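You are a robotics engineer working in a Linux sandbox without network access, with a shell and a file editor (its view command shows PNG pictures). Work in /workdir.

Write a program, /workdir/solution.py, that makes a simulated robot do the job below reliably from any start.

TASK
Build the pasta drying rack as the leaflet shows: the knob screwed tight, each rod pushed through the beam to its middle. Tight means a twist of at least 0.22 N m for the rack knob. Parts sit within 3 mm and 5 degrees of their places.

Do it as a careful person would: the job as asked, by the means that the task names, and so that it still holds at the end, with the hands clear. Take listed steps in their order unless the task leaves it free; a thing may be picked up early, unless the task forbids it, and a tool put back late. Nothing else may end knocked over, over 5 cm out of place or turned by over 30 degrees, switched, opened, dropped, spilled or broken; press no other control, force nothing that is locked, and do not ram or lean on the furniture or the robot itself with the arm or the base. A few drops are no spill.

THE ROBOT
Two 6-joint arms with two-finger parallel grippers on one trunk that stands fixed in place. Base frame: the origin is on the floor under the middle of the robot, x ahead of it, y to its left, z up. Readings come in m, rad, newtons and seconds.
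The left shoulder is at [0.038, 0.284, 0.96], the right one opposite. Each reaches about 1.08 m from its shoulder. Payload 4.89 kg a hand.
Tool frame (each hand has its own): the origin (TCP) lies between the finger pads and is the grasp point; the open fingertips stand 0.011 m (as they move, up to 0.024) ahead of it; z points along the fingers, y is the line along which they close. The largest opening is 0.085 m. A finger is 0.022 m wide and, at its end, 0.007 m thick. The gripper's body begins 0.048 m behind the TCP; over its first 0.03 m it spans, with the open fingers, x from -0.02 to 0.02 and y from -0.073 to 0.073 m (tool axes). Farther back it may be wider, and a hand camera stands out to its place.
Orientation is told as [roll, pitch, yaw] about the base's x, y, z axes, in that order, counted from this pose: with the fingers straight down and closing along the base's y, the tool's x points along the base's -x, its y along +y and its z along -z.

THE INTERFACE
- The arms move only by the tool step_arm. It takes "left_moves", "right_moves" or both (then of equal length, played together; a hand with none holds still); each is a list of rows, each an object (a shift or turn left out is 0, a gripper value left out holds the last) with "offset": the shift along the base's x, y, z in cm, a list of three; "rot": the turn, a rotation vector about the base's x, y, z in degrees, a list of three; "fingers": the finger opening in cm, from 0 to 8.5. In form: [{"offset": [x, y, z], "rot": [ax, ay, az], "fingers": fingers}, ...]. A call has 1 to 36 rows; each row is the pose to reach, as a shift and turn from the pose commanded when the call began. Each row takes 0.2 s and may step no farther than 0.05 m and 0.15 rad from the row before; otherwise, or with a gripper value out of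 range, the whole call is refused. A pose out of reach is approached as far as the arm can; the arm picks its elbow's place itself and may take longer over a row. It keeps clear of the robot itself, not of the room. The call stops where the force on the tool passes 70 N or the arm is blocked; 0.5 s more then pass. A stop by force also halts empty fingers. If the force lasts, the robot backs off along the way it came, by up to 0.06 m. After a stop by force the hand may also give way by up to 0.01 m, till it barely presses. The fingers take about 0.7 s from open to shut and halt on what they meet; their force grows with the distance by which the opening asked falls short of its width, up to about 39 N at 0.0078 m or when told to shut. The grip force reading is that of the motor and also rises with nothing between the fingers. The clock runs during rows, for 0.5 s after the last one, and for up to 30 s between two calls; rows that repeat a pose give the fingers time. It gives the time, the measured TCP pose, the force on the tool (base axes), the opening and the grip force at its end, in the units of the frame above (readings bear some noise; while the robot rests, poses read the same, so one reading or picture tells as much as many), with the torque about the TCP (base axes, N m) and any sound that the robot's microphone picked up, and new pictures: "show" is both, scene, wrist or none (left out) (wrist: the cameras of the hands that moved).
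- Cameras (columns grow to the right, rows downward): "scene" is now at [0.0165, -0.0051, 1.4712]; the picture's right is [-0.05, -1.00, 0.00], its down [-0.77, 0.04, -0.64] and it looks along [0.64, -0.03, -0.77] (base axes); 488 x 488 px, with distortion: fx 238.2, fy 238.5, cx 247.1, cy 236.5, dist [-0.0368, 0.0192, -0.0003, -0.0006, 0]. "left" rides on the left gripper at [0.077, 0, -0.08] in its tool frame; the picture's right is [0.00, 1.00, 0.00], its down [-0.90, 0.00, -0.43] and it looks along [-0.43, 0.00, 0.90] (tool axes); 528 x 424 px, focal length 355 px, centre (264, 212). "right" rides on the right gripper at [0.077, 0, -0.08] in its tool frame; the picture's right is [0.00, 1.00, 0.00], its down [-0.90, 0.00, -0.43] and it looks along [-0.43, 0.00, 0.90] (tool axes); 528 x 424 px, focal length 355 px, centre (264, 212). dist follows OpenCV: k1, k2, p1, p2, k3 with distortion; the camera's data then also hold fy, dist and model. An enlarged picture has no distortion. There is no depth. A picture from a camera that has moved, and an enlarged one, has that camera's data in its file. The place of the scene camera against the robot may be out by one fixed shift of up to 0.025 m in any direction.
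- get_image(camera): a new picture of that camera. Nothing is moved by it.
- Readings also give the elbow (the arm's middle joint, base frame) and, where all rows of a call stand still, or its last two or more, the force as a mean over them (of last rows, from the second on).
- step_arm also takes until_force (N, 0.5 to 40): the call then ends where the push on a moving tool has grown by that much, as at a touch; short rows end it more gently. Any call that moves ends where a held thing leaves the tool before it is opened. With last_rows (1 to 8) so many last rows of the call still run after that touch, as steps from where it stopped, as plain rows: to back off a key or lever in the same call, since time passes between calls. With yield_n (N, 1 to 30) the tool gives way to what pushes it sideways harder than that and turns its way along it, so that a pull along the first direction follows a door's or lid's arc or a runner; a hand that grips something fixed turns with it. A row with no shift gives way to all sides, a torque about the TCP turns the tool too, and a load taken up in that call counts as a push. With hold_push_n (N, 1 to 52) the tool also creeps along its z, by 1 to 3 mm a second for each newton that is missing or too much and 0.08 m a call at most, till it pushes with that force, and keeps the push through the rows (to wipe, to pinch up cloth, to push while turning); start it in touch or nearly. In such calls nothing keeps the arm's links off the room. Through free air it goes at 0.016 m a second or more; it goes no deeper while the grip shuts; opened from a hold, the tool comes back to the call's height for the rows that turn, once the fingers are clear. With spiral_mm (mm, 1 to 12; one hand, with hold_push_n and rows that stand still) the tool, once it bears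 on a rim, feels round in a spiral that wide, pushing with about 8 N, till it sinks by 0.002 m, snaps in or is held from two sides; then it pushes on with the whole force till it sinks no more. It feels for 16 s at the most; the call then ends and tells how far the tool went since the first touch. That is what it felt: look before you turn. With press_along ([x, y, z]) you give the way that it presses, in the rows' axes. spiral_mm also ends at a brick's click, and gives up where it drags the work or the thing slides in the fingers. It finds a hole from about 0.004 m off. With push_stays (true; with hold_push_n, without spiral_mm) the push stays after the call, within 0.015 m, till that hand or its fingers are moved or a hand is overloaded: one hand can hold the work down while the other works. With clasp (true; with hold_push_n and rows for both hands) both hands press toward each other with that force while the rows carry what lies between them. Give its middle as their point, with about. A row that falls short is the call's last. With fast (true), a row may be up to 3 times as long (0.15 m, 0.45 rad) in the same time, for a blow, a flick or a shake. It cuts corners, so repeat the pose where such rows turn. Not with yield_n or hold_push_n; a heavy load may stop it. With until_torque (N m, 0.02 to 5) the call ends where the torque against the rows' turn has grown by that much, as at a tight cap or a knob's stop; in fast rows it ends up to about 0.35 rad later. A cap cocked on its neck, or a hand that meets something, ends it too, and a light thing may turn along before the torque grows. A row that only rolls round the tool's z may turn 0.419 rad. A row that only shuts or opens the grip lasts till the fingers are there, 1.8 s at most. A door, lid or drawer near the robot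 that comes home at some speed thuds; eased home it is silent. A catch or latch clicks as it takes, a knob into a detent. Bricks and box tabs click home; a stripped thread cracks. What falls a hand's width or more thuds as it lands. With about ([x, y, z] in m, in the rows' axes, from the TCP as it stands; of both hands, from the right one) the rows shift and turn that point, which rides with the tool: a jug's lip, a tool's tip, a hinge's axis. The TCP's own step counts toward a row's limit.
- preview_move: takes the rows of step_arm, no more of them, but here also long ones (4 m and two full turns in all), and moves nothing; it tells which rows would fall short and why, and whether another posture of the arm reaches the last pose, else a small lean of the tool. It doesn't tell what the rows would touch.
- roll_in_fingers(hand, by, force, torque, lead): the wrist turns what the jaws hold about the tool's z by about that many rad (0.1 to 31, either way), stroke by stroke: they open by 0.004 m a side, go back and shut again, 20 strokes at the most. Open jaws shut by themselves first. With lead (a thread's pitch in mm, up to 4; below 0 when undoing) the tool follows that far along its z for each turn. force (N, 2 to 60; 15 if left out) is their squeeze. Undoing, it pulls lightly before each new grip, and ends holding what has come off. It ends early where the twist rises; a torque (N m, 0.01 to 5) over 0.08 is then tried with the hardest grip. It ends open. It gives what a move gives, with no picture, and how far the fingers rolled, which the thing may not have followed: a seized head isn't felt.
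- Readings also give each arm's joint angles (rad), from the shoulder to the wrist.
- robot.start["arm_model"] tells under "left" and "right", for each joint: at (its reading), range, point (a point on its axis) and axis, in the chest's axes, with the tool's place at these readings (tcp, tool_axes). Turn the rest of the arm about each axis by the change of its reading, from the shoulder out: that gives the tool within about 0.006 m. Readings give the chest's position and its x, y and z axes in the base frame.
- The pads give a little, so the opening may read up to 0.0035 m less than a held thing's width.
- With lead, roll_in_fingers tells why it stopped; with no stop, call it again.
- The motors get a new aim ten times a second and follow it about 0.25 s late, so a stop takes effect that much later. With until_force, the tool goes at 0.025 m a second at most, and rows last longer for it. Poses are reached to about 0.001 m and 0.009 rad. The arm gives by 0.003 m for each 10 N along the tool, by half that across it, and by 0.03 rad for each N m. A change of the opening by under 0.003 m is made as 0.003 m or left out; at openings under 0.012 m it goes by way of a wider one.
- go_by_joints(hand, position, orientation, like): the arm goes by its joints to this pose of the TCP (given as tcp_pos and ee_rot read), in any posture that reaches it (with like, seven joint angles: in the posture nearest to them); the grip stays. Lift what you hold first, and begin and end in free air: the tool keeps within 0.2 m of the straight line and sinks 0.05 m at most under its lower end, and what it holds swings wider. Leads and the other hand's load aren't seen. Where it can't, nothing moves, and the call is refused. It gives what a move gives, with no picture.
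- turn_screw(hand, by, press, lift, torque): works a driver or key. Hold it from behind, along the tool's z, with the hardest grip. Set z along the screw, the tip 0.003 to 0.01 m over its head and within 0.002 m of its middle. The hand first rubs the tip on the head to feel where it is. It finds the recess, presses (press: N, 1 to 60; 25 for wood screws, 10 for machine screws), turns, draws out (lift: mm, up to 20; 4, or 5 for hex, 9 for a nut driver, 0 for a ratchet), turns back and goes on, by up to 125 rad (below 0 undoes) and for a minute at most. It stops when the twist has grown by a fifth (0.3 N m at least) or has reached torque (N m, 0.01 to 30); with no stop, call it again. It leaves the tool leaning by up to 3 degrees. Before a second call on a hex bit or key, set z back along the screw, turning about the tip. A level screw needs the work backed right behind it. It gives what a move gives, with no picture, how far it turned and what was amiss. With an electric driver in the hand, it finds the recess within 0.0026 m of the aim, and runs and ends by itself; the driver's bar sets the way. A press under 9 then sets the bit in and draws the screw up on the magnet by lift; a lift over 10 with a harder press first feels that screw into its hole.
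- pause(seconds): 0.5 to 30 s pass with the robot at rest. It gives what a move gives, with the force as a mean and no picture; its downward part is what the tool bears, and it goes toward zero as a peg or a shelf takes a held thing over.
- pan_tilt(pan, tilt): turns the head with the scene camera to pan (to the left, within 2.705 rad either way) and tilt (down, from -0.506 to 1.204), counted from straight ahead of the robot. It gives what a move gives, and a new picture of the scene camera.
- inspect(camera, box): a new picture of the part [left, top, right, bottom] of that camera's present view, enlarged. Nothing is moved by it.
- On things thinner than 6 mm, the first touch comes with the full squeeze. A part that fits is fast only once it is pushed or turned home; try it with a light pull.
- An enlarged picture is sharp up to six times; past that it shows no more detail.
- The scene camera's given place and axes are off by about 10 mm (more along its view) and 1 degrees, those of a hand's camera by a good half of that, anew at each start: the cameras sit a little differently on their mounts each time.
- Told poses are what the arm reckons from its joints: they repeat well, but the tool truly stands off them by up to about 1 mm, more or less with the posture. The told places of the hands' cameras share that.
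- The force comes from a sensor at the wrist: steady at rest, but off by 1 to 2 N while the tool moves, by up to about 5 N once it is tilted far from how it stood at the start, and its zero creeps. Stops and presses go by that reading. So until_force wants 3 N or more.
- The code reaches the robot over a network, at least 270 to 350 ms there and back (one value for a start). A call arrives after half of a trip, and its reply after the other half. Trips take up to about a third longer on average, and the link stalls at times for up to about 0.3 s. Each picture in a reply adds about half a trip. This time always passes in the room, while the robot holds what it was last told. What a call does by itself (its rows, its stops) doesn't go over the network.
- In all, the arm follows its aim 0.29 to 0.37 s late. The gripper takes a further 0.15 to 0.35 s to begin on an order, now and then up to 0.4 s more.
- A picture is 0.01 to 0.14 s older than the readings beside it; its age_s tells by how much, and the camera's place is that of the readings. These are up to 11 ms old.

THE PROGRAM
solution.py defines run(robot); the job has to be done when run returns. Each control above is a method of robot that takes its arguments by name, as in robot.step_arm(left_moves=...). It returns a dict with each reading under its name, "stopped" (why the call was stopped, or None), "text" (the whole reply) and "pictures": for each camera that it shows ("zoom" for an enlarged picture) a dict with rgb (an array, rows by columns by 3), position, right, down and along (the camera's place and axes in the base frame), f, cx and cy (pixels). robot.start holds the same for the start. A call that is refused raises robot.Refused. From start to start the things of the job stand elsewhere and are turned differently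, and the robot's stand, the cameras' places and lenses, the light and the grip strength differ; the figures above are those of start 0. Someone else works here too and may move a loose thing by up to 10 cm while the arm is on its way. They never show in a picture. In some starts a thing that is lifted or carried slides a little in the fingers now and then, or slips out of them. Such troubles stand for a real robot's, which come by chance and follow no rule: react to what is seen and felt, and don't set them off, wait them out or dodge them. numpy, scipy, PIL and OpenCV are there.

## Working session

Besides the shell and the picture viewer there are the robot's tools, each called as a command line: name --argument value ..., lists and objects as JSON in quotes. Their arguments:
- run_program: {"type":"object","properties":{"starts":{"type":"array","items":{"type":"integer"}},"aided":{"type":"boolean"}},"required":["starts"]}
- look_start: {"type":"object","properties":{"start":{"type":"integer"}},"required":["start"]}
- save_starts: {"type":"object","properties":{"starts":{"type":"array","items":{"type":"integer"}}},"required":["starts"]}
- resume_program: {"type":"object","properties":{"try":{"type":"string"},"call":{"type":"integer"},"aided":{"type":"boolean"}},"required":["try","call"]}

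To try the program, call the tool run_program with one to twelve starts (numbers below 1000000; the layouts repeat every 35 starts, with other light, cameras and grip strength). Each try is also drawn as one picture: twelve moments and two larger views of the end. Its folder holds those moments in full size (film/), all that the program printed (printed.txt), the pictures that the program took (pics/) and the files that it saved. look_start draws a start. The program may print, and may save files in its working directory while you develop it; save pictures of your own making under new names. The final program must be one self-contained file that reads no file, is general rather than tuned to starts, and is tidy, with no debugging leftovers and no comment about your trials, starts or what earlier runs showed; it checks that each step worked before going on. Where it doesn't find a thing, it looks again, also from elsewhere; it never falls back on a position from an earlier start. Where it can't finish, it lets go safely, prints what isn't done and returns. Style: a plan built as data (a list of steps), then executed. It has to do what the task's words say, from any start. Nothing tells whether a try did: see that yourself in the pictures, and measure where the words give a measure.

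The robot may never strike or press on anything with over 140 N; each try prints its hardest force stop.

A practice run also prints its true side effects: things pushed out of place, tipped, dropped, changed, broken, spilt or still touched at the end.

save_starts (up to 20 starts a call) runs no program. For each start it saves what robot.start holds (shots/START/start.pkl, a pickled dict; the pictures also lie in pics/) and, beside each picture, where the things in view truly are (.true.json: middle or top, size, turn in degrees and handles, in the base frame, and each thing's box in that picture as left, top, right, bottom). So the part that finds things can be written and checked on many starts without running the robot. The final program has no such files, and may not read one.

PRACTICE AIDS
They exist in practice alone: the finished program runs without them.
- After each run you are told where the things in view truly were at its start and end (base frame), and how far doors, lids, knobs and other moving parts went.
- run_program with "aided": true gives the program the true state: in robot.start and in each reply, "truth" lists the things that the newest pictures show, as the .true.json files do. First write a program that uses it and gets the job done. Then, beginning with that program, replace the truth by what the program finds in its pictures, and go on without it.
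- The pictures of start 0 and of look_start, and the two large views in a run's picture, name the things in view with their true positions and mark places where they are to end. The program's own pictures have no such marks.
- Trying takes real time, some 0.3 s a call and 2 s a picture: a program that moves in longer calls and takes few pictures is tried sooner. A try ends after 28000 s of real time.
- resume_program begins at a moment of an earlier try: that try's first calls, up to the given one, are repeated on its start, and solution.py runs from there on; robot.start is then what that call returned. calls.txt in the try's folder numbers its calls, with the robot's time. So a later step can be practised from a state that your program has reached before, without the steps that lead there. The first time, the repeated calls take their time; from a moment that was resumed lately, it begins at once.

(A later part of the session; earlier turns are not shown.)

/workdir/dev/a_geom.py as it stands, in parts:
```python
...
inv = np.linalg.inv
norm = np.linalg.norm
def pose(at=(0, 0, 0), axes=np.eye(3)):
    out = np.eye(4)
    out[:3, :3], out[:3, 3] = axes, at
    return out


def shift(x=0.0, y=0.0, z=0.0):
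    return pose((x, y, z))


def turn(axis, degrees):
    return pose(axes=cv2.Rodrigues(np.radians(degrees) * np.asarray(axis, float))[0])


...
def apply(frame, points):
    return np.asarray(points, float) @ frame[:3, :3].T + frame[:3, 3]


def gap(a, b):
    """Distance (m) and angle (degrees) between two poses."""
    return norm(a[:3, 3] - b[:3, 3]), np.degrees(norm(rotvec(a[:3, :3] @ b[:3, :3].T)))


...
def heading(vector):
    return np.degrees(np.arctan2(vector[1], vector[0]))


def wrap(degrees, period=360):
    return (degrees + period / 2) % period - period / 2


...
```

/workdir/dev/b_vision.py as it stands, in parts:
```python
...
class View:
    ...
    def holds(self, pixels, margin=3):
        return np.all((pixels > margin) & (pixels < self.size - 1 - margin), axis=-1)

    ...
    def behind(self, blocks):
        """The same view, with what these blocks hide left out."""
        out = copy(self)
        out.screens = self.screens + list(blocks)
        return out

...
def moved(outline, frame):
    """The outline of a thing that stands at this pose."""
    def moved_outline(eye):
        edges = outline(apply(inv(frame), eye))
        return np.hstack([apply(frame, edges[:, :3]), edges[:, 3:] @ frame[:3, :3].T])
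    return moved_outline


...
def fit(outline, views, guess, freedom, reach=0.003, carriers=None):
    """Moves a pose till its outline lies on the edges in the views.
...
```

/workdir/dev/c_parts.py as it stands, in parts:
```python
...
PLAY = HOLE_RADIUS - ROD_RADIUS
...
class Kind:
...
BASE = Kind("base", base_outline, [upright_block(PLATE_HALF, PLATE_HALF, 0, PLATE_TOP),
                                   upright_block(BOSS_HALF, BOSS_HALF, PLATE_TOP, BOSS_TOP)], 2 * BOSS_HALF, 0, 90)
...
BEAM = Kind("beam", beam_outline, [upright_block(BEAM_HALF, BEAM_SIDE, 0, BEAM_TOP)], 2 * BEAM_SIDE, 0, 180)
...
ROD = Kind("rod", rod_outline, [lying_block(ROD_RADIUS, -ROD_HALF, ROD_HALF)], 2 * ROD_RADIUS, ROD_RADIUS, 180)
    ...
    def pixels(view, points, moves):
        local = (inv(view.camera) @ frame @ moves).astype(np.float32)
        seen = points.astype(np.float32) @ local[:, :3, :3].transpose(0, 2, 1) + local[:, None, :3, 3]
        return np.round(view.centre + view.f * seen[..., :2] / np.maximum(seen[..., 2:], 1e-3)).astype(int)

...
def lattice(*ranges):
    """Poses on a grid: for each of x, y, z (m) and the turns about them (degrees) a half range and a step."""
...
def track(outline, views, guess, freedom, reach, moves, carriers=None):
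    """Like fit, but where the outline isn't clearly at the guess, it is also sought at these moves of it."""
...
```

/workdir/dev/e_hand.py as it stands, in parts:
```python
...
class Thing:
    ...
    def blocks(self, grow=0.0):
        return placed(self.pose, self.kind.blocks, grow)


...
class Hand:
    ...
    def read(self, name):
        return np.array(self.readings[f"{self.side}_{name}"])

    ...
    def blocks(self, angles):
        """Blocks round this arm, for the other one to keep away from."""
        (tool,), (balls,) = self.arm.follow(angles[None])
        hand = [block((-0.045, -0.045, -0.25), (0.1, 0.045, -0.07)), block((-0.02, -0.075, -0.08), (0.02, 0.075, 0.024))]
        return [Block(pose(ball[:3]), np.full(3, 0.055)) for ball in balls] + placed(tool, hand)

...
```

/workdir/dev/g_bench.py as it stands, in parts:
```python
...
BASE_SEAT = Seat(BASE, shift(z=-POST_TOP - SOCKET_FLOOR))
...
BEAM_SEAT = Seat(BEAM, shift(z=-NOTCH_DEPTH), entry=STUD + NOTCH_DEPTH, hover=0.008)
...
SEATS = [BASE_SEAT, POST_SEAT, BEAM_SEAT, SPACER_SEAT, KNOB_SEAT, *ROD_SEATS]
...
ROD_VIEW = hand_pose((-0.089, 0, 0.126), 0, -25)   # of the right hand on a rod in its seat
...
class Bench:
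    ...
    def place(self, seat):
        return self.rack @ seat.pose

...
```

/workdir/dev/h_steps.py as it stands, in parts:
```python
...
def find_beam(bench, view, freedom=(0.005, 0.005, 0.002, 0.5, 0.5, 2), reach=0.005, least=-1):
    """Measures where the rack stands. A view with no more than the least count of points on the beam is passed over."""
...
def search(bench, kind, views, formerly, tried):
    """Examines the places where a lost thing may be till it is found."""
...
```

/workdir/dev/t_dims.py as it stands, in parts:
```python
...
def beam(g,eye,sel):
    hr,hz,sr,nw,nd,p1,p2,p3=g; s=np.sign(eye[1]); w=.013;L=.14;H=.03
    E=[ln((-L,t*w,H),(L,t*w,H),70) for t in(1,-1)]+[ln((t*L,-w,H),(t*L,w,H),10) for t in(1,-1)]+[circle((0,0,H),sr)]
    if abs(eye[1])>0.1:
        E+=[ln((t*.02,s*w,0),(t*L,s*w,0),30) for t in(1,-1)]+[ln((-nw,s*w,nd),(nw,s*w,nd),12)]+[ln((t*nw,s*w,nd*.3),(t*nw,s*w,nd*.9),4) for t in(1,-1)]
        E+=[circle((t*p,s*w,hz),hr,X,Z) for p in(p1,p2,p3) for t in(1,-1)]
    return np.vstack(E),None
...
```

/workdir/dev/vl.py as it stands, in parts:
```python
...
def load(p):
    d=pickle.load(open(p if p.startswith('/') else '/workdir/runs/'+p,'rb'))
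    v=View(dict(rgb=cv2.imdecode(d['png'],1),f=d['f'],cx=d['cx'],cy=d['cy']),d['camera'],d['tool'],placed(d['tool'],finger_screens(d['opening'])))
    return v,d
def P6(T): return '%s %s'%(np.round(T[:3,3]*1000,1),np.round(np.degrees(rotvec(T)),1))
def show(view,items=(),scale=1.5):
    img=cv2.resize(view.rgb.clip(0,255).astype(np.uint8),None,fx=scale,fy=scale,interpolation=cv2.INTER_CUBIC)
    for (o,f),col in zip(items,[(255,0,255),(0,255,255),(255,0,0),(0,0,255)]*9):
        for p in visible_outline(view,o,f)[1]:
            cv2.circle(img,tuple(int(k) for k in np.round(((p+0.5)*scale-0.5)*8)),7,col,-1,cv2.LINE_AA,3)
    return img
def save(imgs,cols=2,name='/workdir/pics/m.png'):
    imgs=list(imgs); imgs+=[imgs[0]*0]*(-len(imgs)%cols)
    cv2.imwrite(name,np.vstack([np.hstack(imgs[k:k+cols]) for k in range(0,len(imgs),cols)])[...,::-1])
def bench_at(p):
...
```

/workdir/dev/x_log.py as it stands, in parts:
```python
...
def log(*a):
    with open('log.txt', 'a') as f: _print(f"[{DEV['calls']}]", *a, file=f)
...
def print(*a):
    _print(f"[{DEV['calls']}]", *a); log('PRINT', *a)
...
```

```bash
cd /workdir/dev; export OMP_NUM_THREADS=1 OPENBLAS_NUM_THREADS=1; cat t_stat.py; python t_stat.py '027_start*' | cut -c1-200; ls ../runs/027_start70 | grep -v '^[fv][0-9]\|^ck' ; ls ../runs/027_start70/pics | head -30; grep -h 'TRUE.*leaflet' ../runs/027_start*/log.txt | head
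```

```text
import sys,glob,re,collections
import numpy as np
d=collections.defaultdict(list)
for g in sys.argv[1:]:
  for f in sorted(glob.glob(f'/workdir/runs/{g}/log.txt')):
    for l in open(f):
        m=re.search(r'fit f(\d+)_\d+_(\S+) S (\S+) W (\S+) (\d+)',l)
        if m: d[m[2]].append((float(m[3]),float(m[4]),int(m[5]),f.split('/')[-2][:3]+'_'+f.split('/')[-2][9:]+':'+m[1]))
for k,v in sorted(d.items()):
    a=np.array([x[:3] for x in v]); v.sort(key=lambda x:min(x[:2]))
    print(f'{k:20s} n={len(v):3d} med S {np.median(a[:,0]):.2f} W {np.median(a[:,1]):.2f} cnt {np.median(a[:,2]):.0f} worst:',' '.join(f'{x[0]:.2f}/{x[1]:.2f}({x[3]})' for x in v[:4]))
aim_at_socket_base   n= 13 med S 0.87 W 0.60 cnt 250 worst: 0.83/0.40(027_88:117) 0.82/0.41(027_83:089) 0.86/0.50(027_85:097) 0.85/0.52(027_70:131)
find_beam_beam       n=265 med S 0.97 W 0.96 cnt 167 worst: 0.73/0.73(027_86:331) 0.73/0.90(027_88:303) 0.73/0.81(027_88:386) 0.85/0.75(027_83:200)
locate_moved         n=199 med S 0.99 W 0.99 cnt 152 worst: 0.92/0.46(027_89:035) 0.92/0.46(027_89:065) 0.96/0.65(027_89:127) 0.76/0.70(027_78:081)
regard_base          n= 27 med S 0.90 W 0.92 cnt 135 worst: 0.74/0.76(027_71:115) 0.87/0.84(027_71:113) 0.84/0.86(027_89:085) 0.87/0.85(027_86:081)
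regard_beam          n= 62 med S 0.99 W 0.99 cnt 85 worst: 0.76/0.73(027_83:117) 0.83/0.75(027_78:125) 0.81/0.75(027_88:143) 0.83/0.76(027_70:153)
regard_knob          n= 50 med S 0.90 W 0.88 cnt 103 worst: 0.80/0.75(027_85:180) 0.81/0.79(027_85:186) 0.83/0.80(027_84:050) 0.81/0.81(027_88:173)
regard_post          n= 61 med S 0.99 W 0.99 cnt 86 worst: 0.91/0.91(027_71:059) 0.99/0.92(027_76:089) 0.97/0.92(027_85:097) 0.95/0.92(027_88:117)
regard_rod           n=235 med S 0.95 W 0.95 cnt 122 worst: 0.87/0.49(027_73:204) 0.87/0.54(027_73:211) 0.58/0.83(027_78:277) 0.84/0.59(027_73:348)
regard_spacer        n= 47 med S 0.94 W 0.92 cnt 81 worst: 0.81/0.77(027_85:156) 0.82/0.78(027_89:157) 0.86/0.81(027_88:154) 0.87/0.83(027_86:177)
sight_crown          n= 36 med S 0.91 W 0.88 cnt 338 worst: 0.68/0.66(027_83:154) 0.82/0.75(027_83:132) 0.85/0.78(027_76:153) 0.85/0.78(027_81:123)
sight_knob           n= 12 med S 0.86 W 0.83 cnt 273 worst: 0.80/0.79(027_89:197) 0.83/0.81(027_88:193) 0.86/0.82(027_70:208) 0.85/0.82(027_78:181)
calls.txt
film
film.png
log.txt
pics
printed.txt
solution.py
000_left.json
000_left.png
000_right.json
000_right.png
000_scene.json
000_scene.png
005_left.json
005_left.png
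008_zoom.json
008_zoom.png
010_zoom.json
010_zoom.png
013_left.json
013_left.png
018_right.json
018_right.png
021_zoom.json
021_zoom.png
023_zoom.json
023_zoom.png
026_right.json
026_right.png
028_right.json
028_right.png
032_left.json
032_left.png
035_left.json
035_left.png
038_left.json
038_left.png
[28] TRUE leaflet [1.193, -0.004, 0.873] -96.0 0
[29] TRUE leaflet [1.202, 0.0, 0.873] -84.0 0
[29] TRUE leaflet [1.195, -0.12, 0.873] -87.0 0
[29] TRUE leaflet [1.162, 0.044, 0.873] -76.0 0
[29] TRUE leaflet [1.219, -0.042, 0.873] -96.0 0
[28] TRUE leaflet [1.187, -0.115, 0.873] -77.0 0
[29] TRUE leaflet [1.134, -0.024, 0.873] -94.0 0
[28] TRUE leaflet [1.209, -0.006, 0.873] -74.0 0
[29] TRUE leaflet [1.208, -0.052, 0.873] -84.0 0
[28] TRUE leaflet [1.244, -0.073, 0.873] -89.0 0
```

```bash
cd /workdir/dev; export OMP_NUM_THREADS=1 OPENBLAS_NUM_THREADS=1; cat > t_leaf.py <<'EOF'
from vl import *
import re
ims=[]
for run in sorted(glob.glob('/workdir/runs/027_start*')):
    m=re.search(r'TRUE leaflet \[(.*?)\] (\S+)',open(run+'/log.txt').read())
    if not m: continue
    c=np.array(eval(m[1])); yaw=float(m[2]); best=None
    F=pose(c)@turn(Z,yaw)
    u,w=np.meshgrid(np.linspace(-0.19,0.19,420),np.linspace(0.14,-0.14,310))
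    for p in sorted(glob.glob(run+'/v*.pkl')):
        v,d=load(p)
        pts=apply(F,np.dstack([u,0*u,w]).reshape(-1,3))
        loc=apply(inv(v.camera),c)
        if loc[2]<0.05: continue
        px=v.pixels(pts); share=v.holds(px).mean(); sc=share**3*v.f/norm(loc)*abs((v.camera[:3,3]-c)@F[:3,1])/norm(loc)
        if best is None or sc>best[0]: best=(sc,cv2.remap(v.rgb,px.reshape(310,420,2).astype(np.float32),None,cv2.INTER_CUBIC))
    ims.append(best[1].clip(0,255).astype(np.uint8))
save(ims,3)
EOF
python t_leaf.py; ls /workdir/pics | head -30
```

```text
lay.png
m.png
m0.png
m2.png
m9.png
m_kno.png
m_rod.png
m_spa.png
```

View /workdir/pics/m.png

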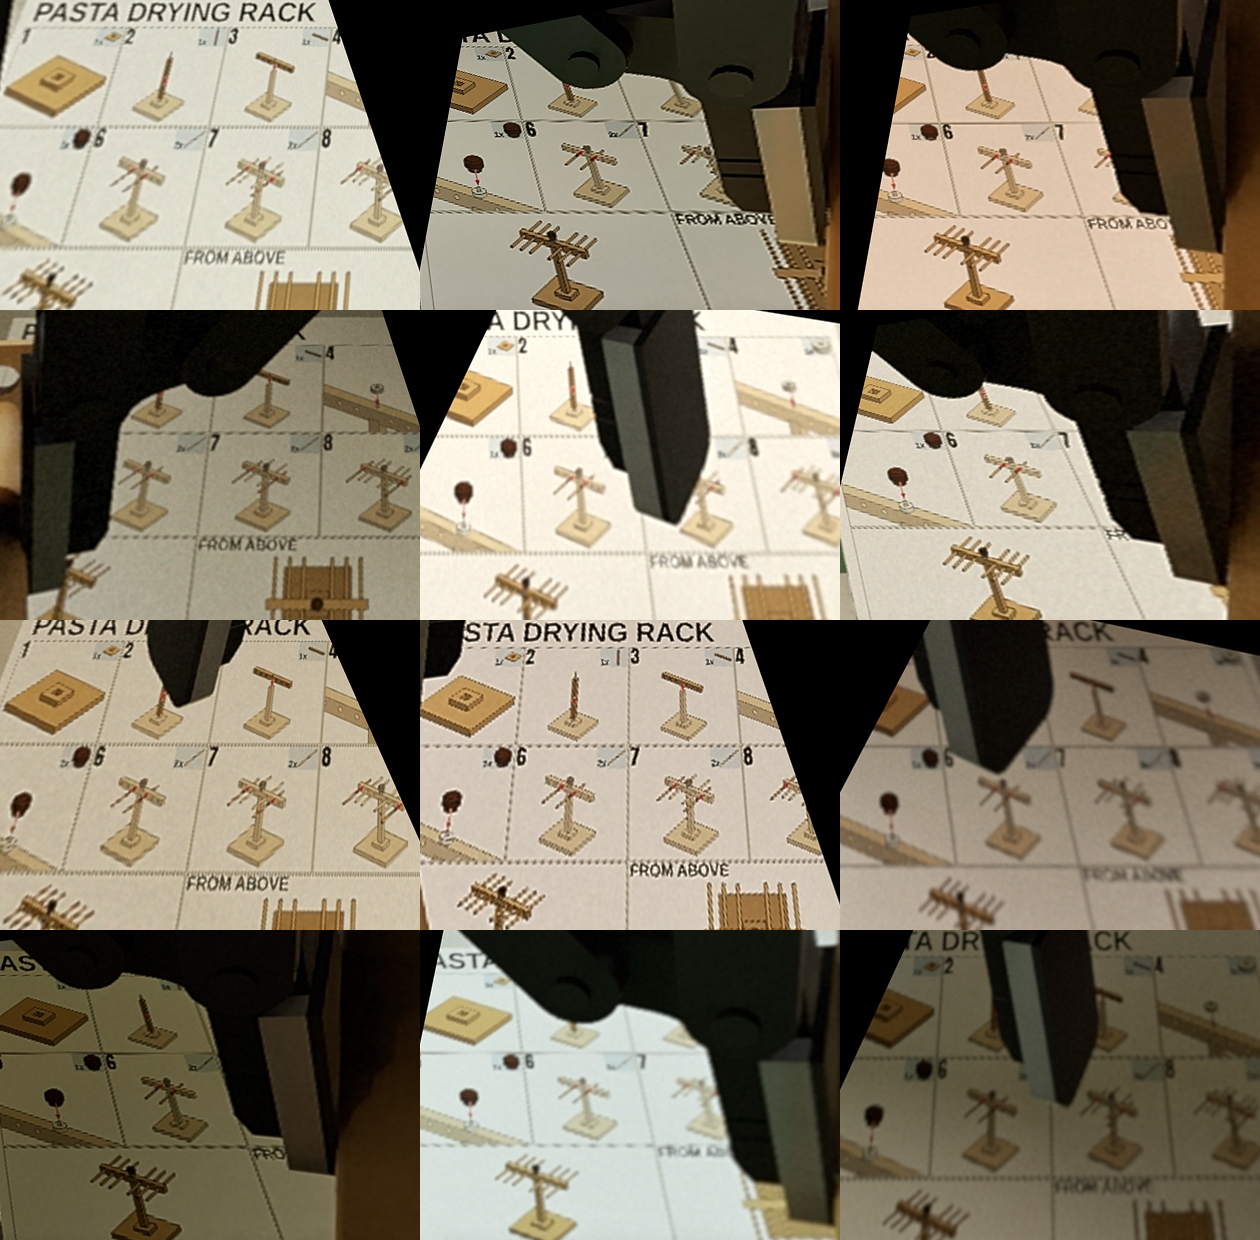

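```bash
cd /workdir/dev; export OMP_NUM_THREADS=1 OPENBLAS_NUM_THREADS=1; cat ../runs/027_start70/printed.txt | cut -c1-200; tail -3 ../runs/027_start70/calls.txt | cut -c1-250; ls ../runs/027_start70/film; cat > t_end.py <<'EOF'
from vl import *
import re
for run in sorted(glob.glob('/workdir/runs/'+sys.argv[1])):
    d=pickle.load(open(sorted(glob.glob(run+'/v*.pkl'))[-1],'rb'))
    T=d['truth']; beam=[t for t in T if t['name']=='rack beam'][0]
    F=pose(beam['centre'])@turn(Z,beam['yaw'])
    rods=sorted([apply(inv(F),t['centre']) for t in T if t['name']=='drying rod'],key=lambda p:p[0])
    L=open(run+'/log.txt').read()
    tw=[l for l in L.split('\n') if 'hold_push_n' in l]
    M=[float(re.search(r'M \[(.*?)\]',l)[1].split()[2]) for l in tw]
    print(run[-7:],'true off mm',np.round([p[1]*1000 for p in rods],1),'seen',re.findall(r'rod offset (\S+)',L)[-6:],'twist %.2f'%(max(M)-np.mean(M[:2])),len(M))
EOF
python t_end.py '027_start*'
```

```text
[63] clear the site: the fingers missed the knob
[412] The rack is built.
410 1082.9 s step_arm
411 1089.3 s step_arm
412 1090.6 s step_arm
00_0s.png
01_40s.png
02_69s.png
03_111s.png
04_170s.png
05_213s.png
06_299s.png
07_370s.png
08_627s.png
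09_861s.png
10_956s.png
11_1091s.png
start70 true off mm [-0.7 -1.4 -1.4 -0.  -0.7 -0. ] seen ['1.4', '0.4', '1.1', '0.5', '0.5', '0.1'] twist 0.35 11
start71 true off mm [ 0.8  0.7  0.   0.7 -0.7  1.4] seen ['1.3', '0.7', '-0.2', '0.9', '1.3', '0.7'] twist 0.50 23
start73 true off mm [ 0.7  0.7  0.7  0.7 -0.   0.7] seen ['0.0', '0.1', '0.1', '0.5', '0.3', '-0.1'] twist 0.38 11
start76 true off mm [ 0.7  0.7  0.7 -1.4 -2.1 -1.4] seen ['-1.3', '0.6', '-1.1', '-0.2', '-0.1', '-0.2'] twist 0.37 11
start78 true off mm [-0.7 -1.4 -1.4 -0.7 -0.7 -0.7] seen ['None', '1.0', '0.4', '0.5', '0.1', '0.3'] twist 0.40 16
start81 true off mm [ 0.1  0.   0.  -0.  -0.1 -0.1] seen ['-0.5', '-0.0', '-0.5', '0.6', '-0.6', '0.7'] twist 0.60 28
start83 true off mm [ 2.1  2.8  1.4  0.7  0.7 -0. ] seen ['0.1', '0.8', '1.0', '1.8', '0.3', '0.5'] twist 0.34 24
start84 true off mm [ 1.5  2.2  1.4  0.7 -1.4 -0. ] seen ['1.1', '0.6', '-1.2', '1.3', '0.8', '0.8'] twist 0.35 14
start85 true off mm [-0.6  1.5  0.   0.7  1.4  1.4] seen ['0.3', '0.1', '0.4', '0.8', '0.6', '0.0'] twist 0.35 12
start86 true off mm [-0.6  0.7  0.7  0.7  1.4  1.4] seen ['0.3', '0.9', '0.8', '1.7', '0.3', '0.1'] twist 0.54 11
start88 true off mm [1.2 1.8 1.6 0.6 1.2 1. ] seen ['0.6', '0.7', '0.4', '0.9', '0.6', '0.3'] twist 0.41 33
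start89 true off mm [ 2.2  2.2  0.7 -0.7 -1.5 -0. ] seen ['-1.3', '0.1', '-1.6', '0.9', '0.7', '0.6'] twist 0.36 12
```

View /workdir/runs/027_start83/film.png

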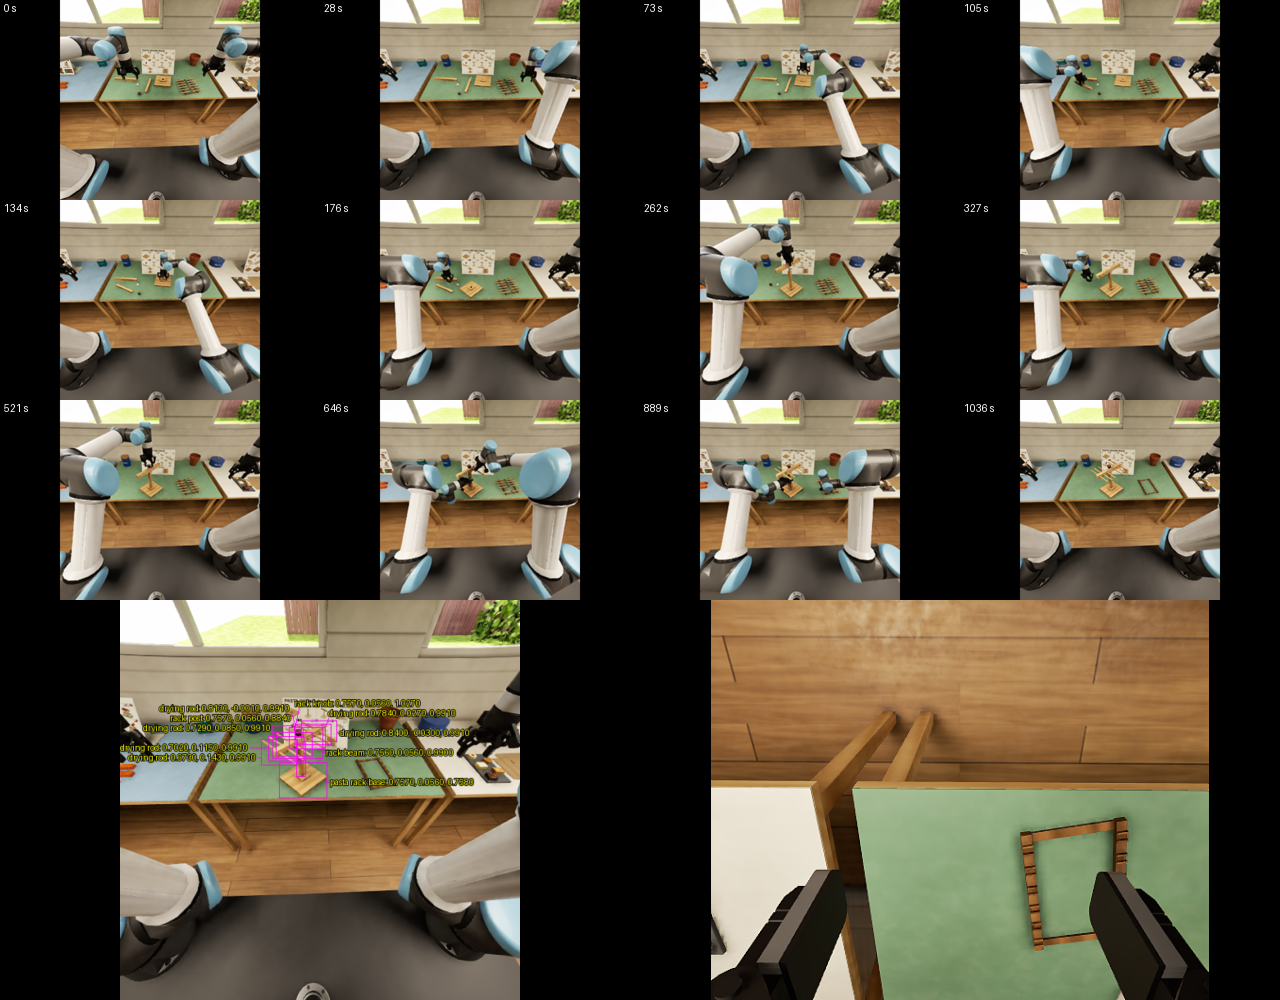

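```bash
cd /workdir/dev; export OMP_NUM_THREADS=1 OPENBLAS_NUM_THREADS=1; cat > t_skew.py <<'EOF'
from vl import *
ims=[]
for run in sorted(glob.glob('/workdir/runs/'+sys.argv[1])):
    b=bench_at(sorted(glob.glob(run+'/ck*.pkl'))[-1].split('runs/')[1])
    for p in sorted(glob.glob(run+'/v*.pkl'))[::-1]:
        v,d=load(p)
        if v.camera[2,3]>1.2: break
    T={t['name']:t for t in d['truth']}
    find_beam(b,v)
    left=b.hands['left']
    w=v.behind(b.blocks(BASE_SEAT,0.002)+left.blocks(left.angles))
    f=track(BASE.outline,[w],pose(b.rack[:3,3])@turn(Z,heading(b.rack[:,0]))@BASE_SEAT.pose,(0.005,0.005,0.003,0.3,0.3,2),0.005,lattice((0.012,0.002),(0.012,0.002),None,None,None,(4,1)))
    print(run[-7:],'skew %.2f'%wrap(heading(f.pose[:,0])-heading(b.rack[:,0]),90),'true',wrap(T['pasta rack base']['yaw']-T['rack beam']['yaw'],90),'S %.2f %.2f %d'%f[1:],np.round((b.rack-f.pose)[:2,3]*1000,1))
    ims.append(show(w,[(BASE.outline,f.pose),(BEAM.outline,b.place(BEAM_SEAT))],1.1))
save(ims[:4],2)
EOF
python t_skew.py '027_start*'
```

```text
Traceback (most recent call last):
  File "/workdir/dev/t_skew.py", line 9, in <module>
    find_beam(b,v)
    ~~~~~~~~~^^^^^
  File "sol", line 1697, in find_beam
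vl.Trouble: the beam isn't where it was
```

View /workdir/pics/m.png

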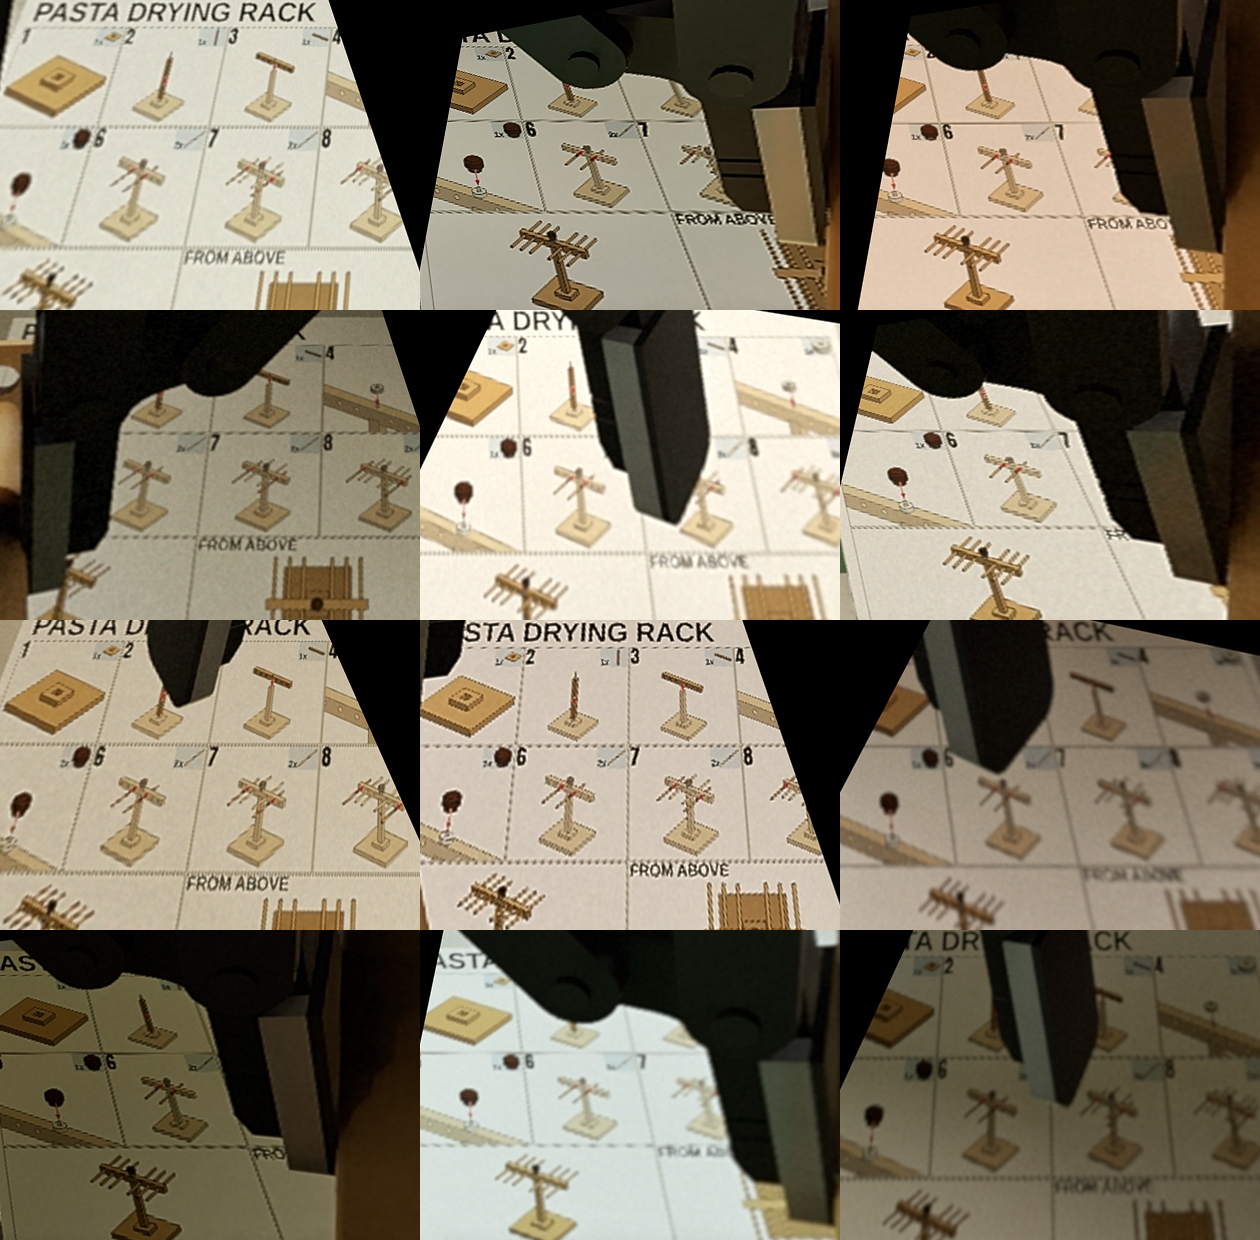

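```bash
cd /workdir/dev; export OMP_NUM_THREADS=1 OPENBLAS_NUM_THREADS=1; python - <<'EOF'
s=open('t_skew.py').read()
s=s.replace("""    for p in sorted(glob.glob(run+'/v*.pkl'))[::-1]:
        v,d=load(p)
        if v.camera[2,3]>1.2: break
""","""    v,d=min((load(p) for p in sorted(glob.glob(run+'/v*.pkl'))[-6:]),key=lambda e:gap(e[0].tool,b.rack @ turn(Z, 90) @ shift(-0.02, 0, 0.05)@ROD_VIEW)[0])
""")
open('t_skew.py','w').write(s)
EOF
python t_skew.py '027_start*'
```

```text
start70 skew 0.04 true 1.0 S 1.00 1.00 25 [ 0.8 -1.1]
start71 skew 3.83 true 2.0 S 0.74 0.49 14 [ -9.3 -10.3]
start73 skew 0.58 true 1.0 S 1.00 1.00 16 [-0.3 -0.8]
start76 skew 0.48 true 1.0 S 0.96 0.94 27 [ 0.1 -0.4]
start78 skew 0.64 true 1.0 S 1.00 1.00 19 [1.3 0. ]
start81 skew 1.71 true 2.0 S 1.00 1.00 21 [0.6 1.3]
start83 skew 0.31 true 0.0 S 1.00 1.00 22 [1.8 2. ]
start84 skew 1.89 true 2.0 S 1.00 1.00 31 [ 0.4 -0.4]
start85 skew 0.40 true 2.0 S 1.00 1.00 11 [-1.9 -2.2]
start86 skew 1.00 true 2.0 S 1.00 1.00 18 [0.1 1.5]
start88 skew 0.24 true 1.0 S 1.00 1.00 12 [-0.7  0.5]
start89 skew 2.41 true 2.0 S 1.00 1.00 27 [2.6 2.7]
```

View /workdir/pics/m.png

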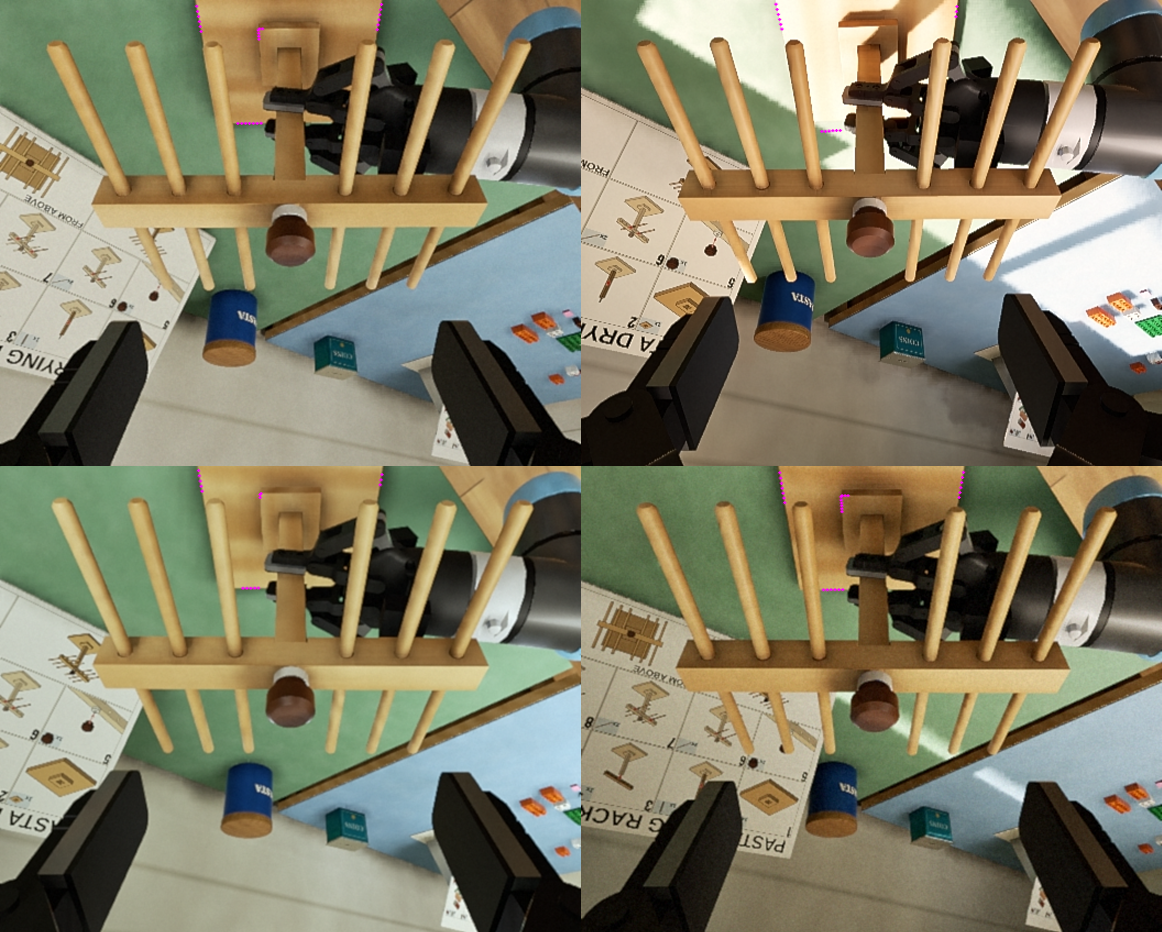

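```bash
cd /workdir/dev; export OMP_NUM_THREADS=1 OPENBLAS_NUM_THREADS=1; python - <<'EOF'
import glob,re,numpy as np
first=[];second=[];pairs=[]
for run in sorted(glob.glob('/workdir/runs/027_start*')):
    L=open(run+'/log.txt').read().split('STEP ')
    per=[]
    for s in L:
        o=re.findall(r'rod offset (\S+)',s)
        if s.startswith('push') and o:
            per.append(o); 
        if s.startswith('check all'): fin=o
    print(run[-7:],per,fin)
EOF
```

```text
start70 [['1.1'], ['0.5'], ['1.0'], ['2.3', '0.3'], ['0.5'], ['0.0']] ['1.4', '0.4', '1.1', '0.5', '0.5', '0.1']
start71 [['1.3'], ['0.6'], ['-0.4'], ['1.9', '0.3'], ['1.1'], ['1.5', '0.8']] ['1.3', '0.7', '-0.2', '0.9', '1.3', '0.7']
start73 [['1.6', '0.0'], ['0.1'], ['1.7', '0.2'], ['2.3', '0.2'], ['1.7', '0.0'], ['0.1']] ['0.0', '0.1', '0.1', '0.5', '0.3', '-0.1']
start76 [['0.2'], ['0.6'], ['0.4'], ['1.9', '-0.1'], ['0.5'], ['1.5', '-0.3']] ['-1.3', '0.6', '-1.1', '-0.2', '-0.1', '-0.2']
start78 [['1.3'], ['0.4'], ['1.2'], ['1.6', 'None', '0.3'], ['2.0', '0.6'], ['1.7', '0.5']] ['1.3', 'None', '1.0', '0.4', '0.5', '0.1', '0.3']
start81 [['-0.3'], ['0.1'], ['-0.3'], ['0.4'], ['-0.8'], ['2.2', '0.5']] ['-0.5', '-0.0', '-0.5', '0.6', '-0.6', '0.7']
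start83 [['-0.1'], ['0.7'], ['0.8'], ['1.5'], ['0.5'], ['0.3']] ['0.1', '0.8', '1.0', '1.8', '0.3', '0.5']
start84 [['1.0'], ['0.7'], ['0.6'], ['1.3'], ['0.6'], ['0.6']] ['1.1', '0.6', '-1.2', '1.3', '0.8', '0.8']
start85 [['0.6'], ['-0.1'], ['1.6', '0.4'], ['0.5'], ['1.8', '0.3'], ['-0.2']] ['0.3', '0.1', '0.4', '0.8', '0.6', '0.0']
start86 [['0.2'], ['1.1'], ['0.8'], ['1.5'], ['0.1'], ['0.2']] ['0.3', '0.9', '0.8', '1.7', '0.3', '0.1']
start88 [['0.4'], ['0.8'], ['0.7'], ['1.2'], ['0.7'], ['0.3']] ['0.6', '0.7', '0.4', '0.9', '0.6', '0.3']
start89 [['-1.1'], ['0.0'], ['-1.5'], ['0.8'], ['-0.7'], ['1.0']] ['-1.3', '0.1', '-1.6', '0.9', '0.7', '0.6']
```

```bash
cd /workdir/dev; export OMP_NUM_THREADS=1 OPENBLAS_NUM_THREADS=1; grep -n 'rod offset None' -B2 ../runs/027_start78/log.txt | cut -c1-150; cat > t_none.py <<'EOF'
from vl import *
import re
ims=[]
for m in re.finditer(r'\[(\d+)\] rod offset None',open('/workdir/runs/027_start78/log.txt').read()):
    v,d=load(f'027_start78/v{m[1]}.pkl')
    b=bench_at('027_start78/ck000.pkl'); b.rack=d['rack']; b.built=[SEATS[k] for k in d['built']]; b.loose=[]
    find_beam(b,v)
    for seat in b.built[5:]:
        w=v.behind(b.blocks(seat)); f=fit(moved(ROD.outline, shift(0, 0, -PLAY)), [w], b.place(seat), (0.01, 0, 0, 0, 0.3, 0.7), 0.003)
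        print(m[1],'%.2f %.2f %d'%f[1:], P6(inv(b.place(seat))@f.pose))
    ims.append(show(v,[],1.2))
save(ims,2)
EOF
python t_none.py
```

```text
473-[329]     step_arm right_moves=5 t 920.7 at [0.6389 0.0542 1.1157] F [0.4 1.2 1. ] M [-0.2   0.09 -0.1 ] o 0.0852 0.1 
474-[330]   fit f330_169_find_beam_beam S 0.94 W 0.94 229 moved mm [ 0.2 -1.2  0.6] deg [-0. -0. -0.] at [0.7598 0.0592 0.9749] -46.1
475:[330] rod offset None
--
591-[408]   fit f408_223_find_beam_beam S 0.95 W 0.95 248 moved mm [ 0.   0.1 -0.2] deg [ 0.  0. -0.] at [0.7602 0.0592 0.9748] -45.9
592-[408] rod offset 1.3
593:[408] rod offset None
330 0.92 0.73 78 [-2. -0.  0.] [ 0.  -0.   0.5]
330 0.86 0.98 150 [0.7 0.  0. ] [-0.   0.6 -0.2]
330 0.81 0.56 61 [-1.4 -0.   0. ] [0.  0.  0.6]
330 0.76 0.48 148 [ 0.5 -0.  -0. ] [ 0.   0.7 -0.1]
408 0.70 0.43 166 [-0.9  0.   0. ] [-0.   0.1 -0.2]
408 0.60 0.58 150 [0.3 0.  0. ] [ 0.   0.8 -0.5]
408 0.89 0.97 152 [ 1. -0. -0.] [-0.   0.6 -0.4]
408 0.75 0.94 151 [0.4 0.  0. ] [ 0.   0.9 -0.5]
408 0.94 0.94 151 [ 0.5 -0.   0. ] [-0.   0.8  0.2]
408 0.93 0.96 151 [0.1 0.  0. ] [ 0.   1.  -0.2]
```

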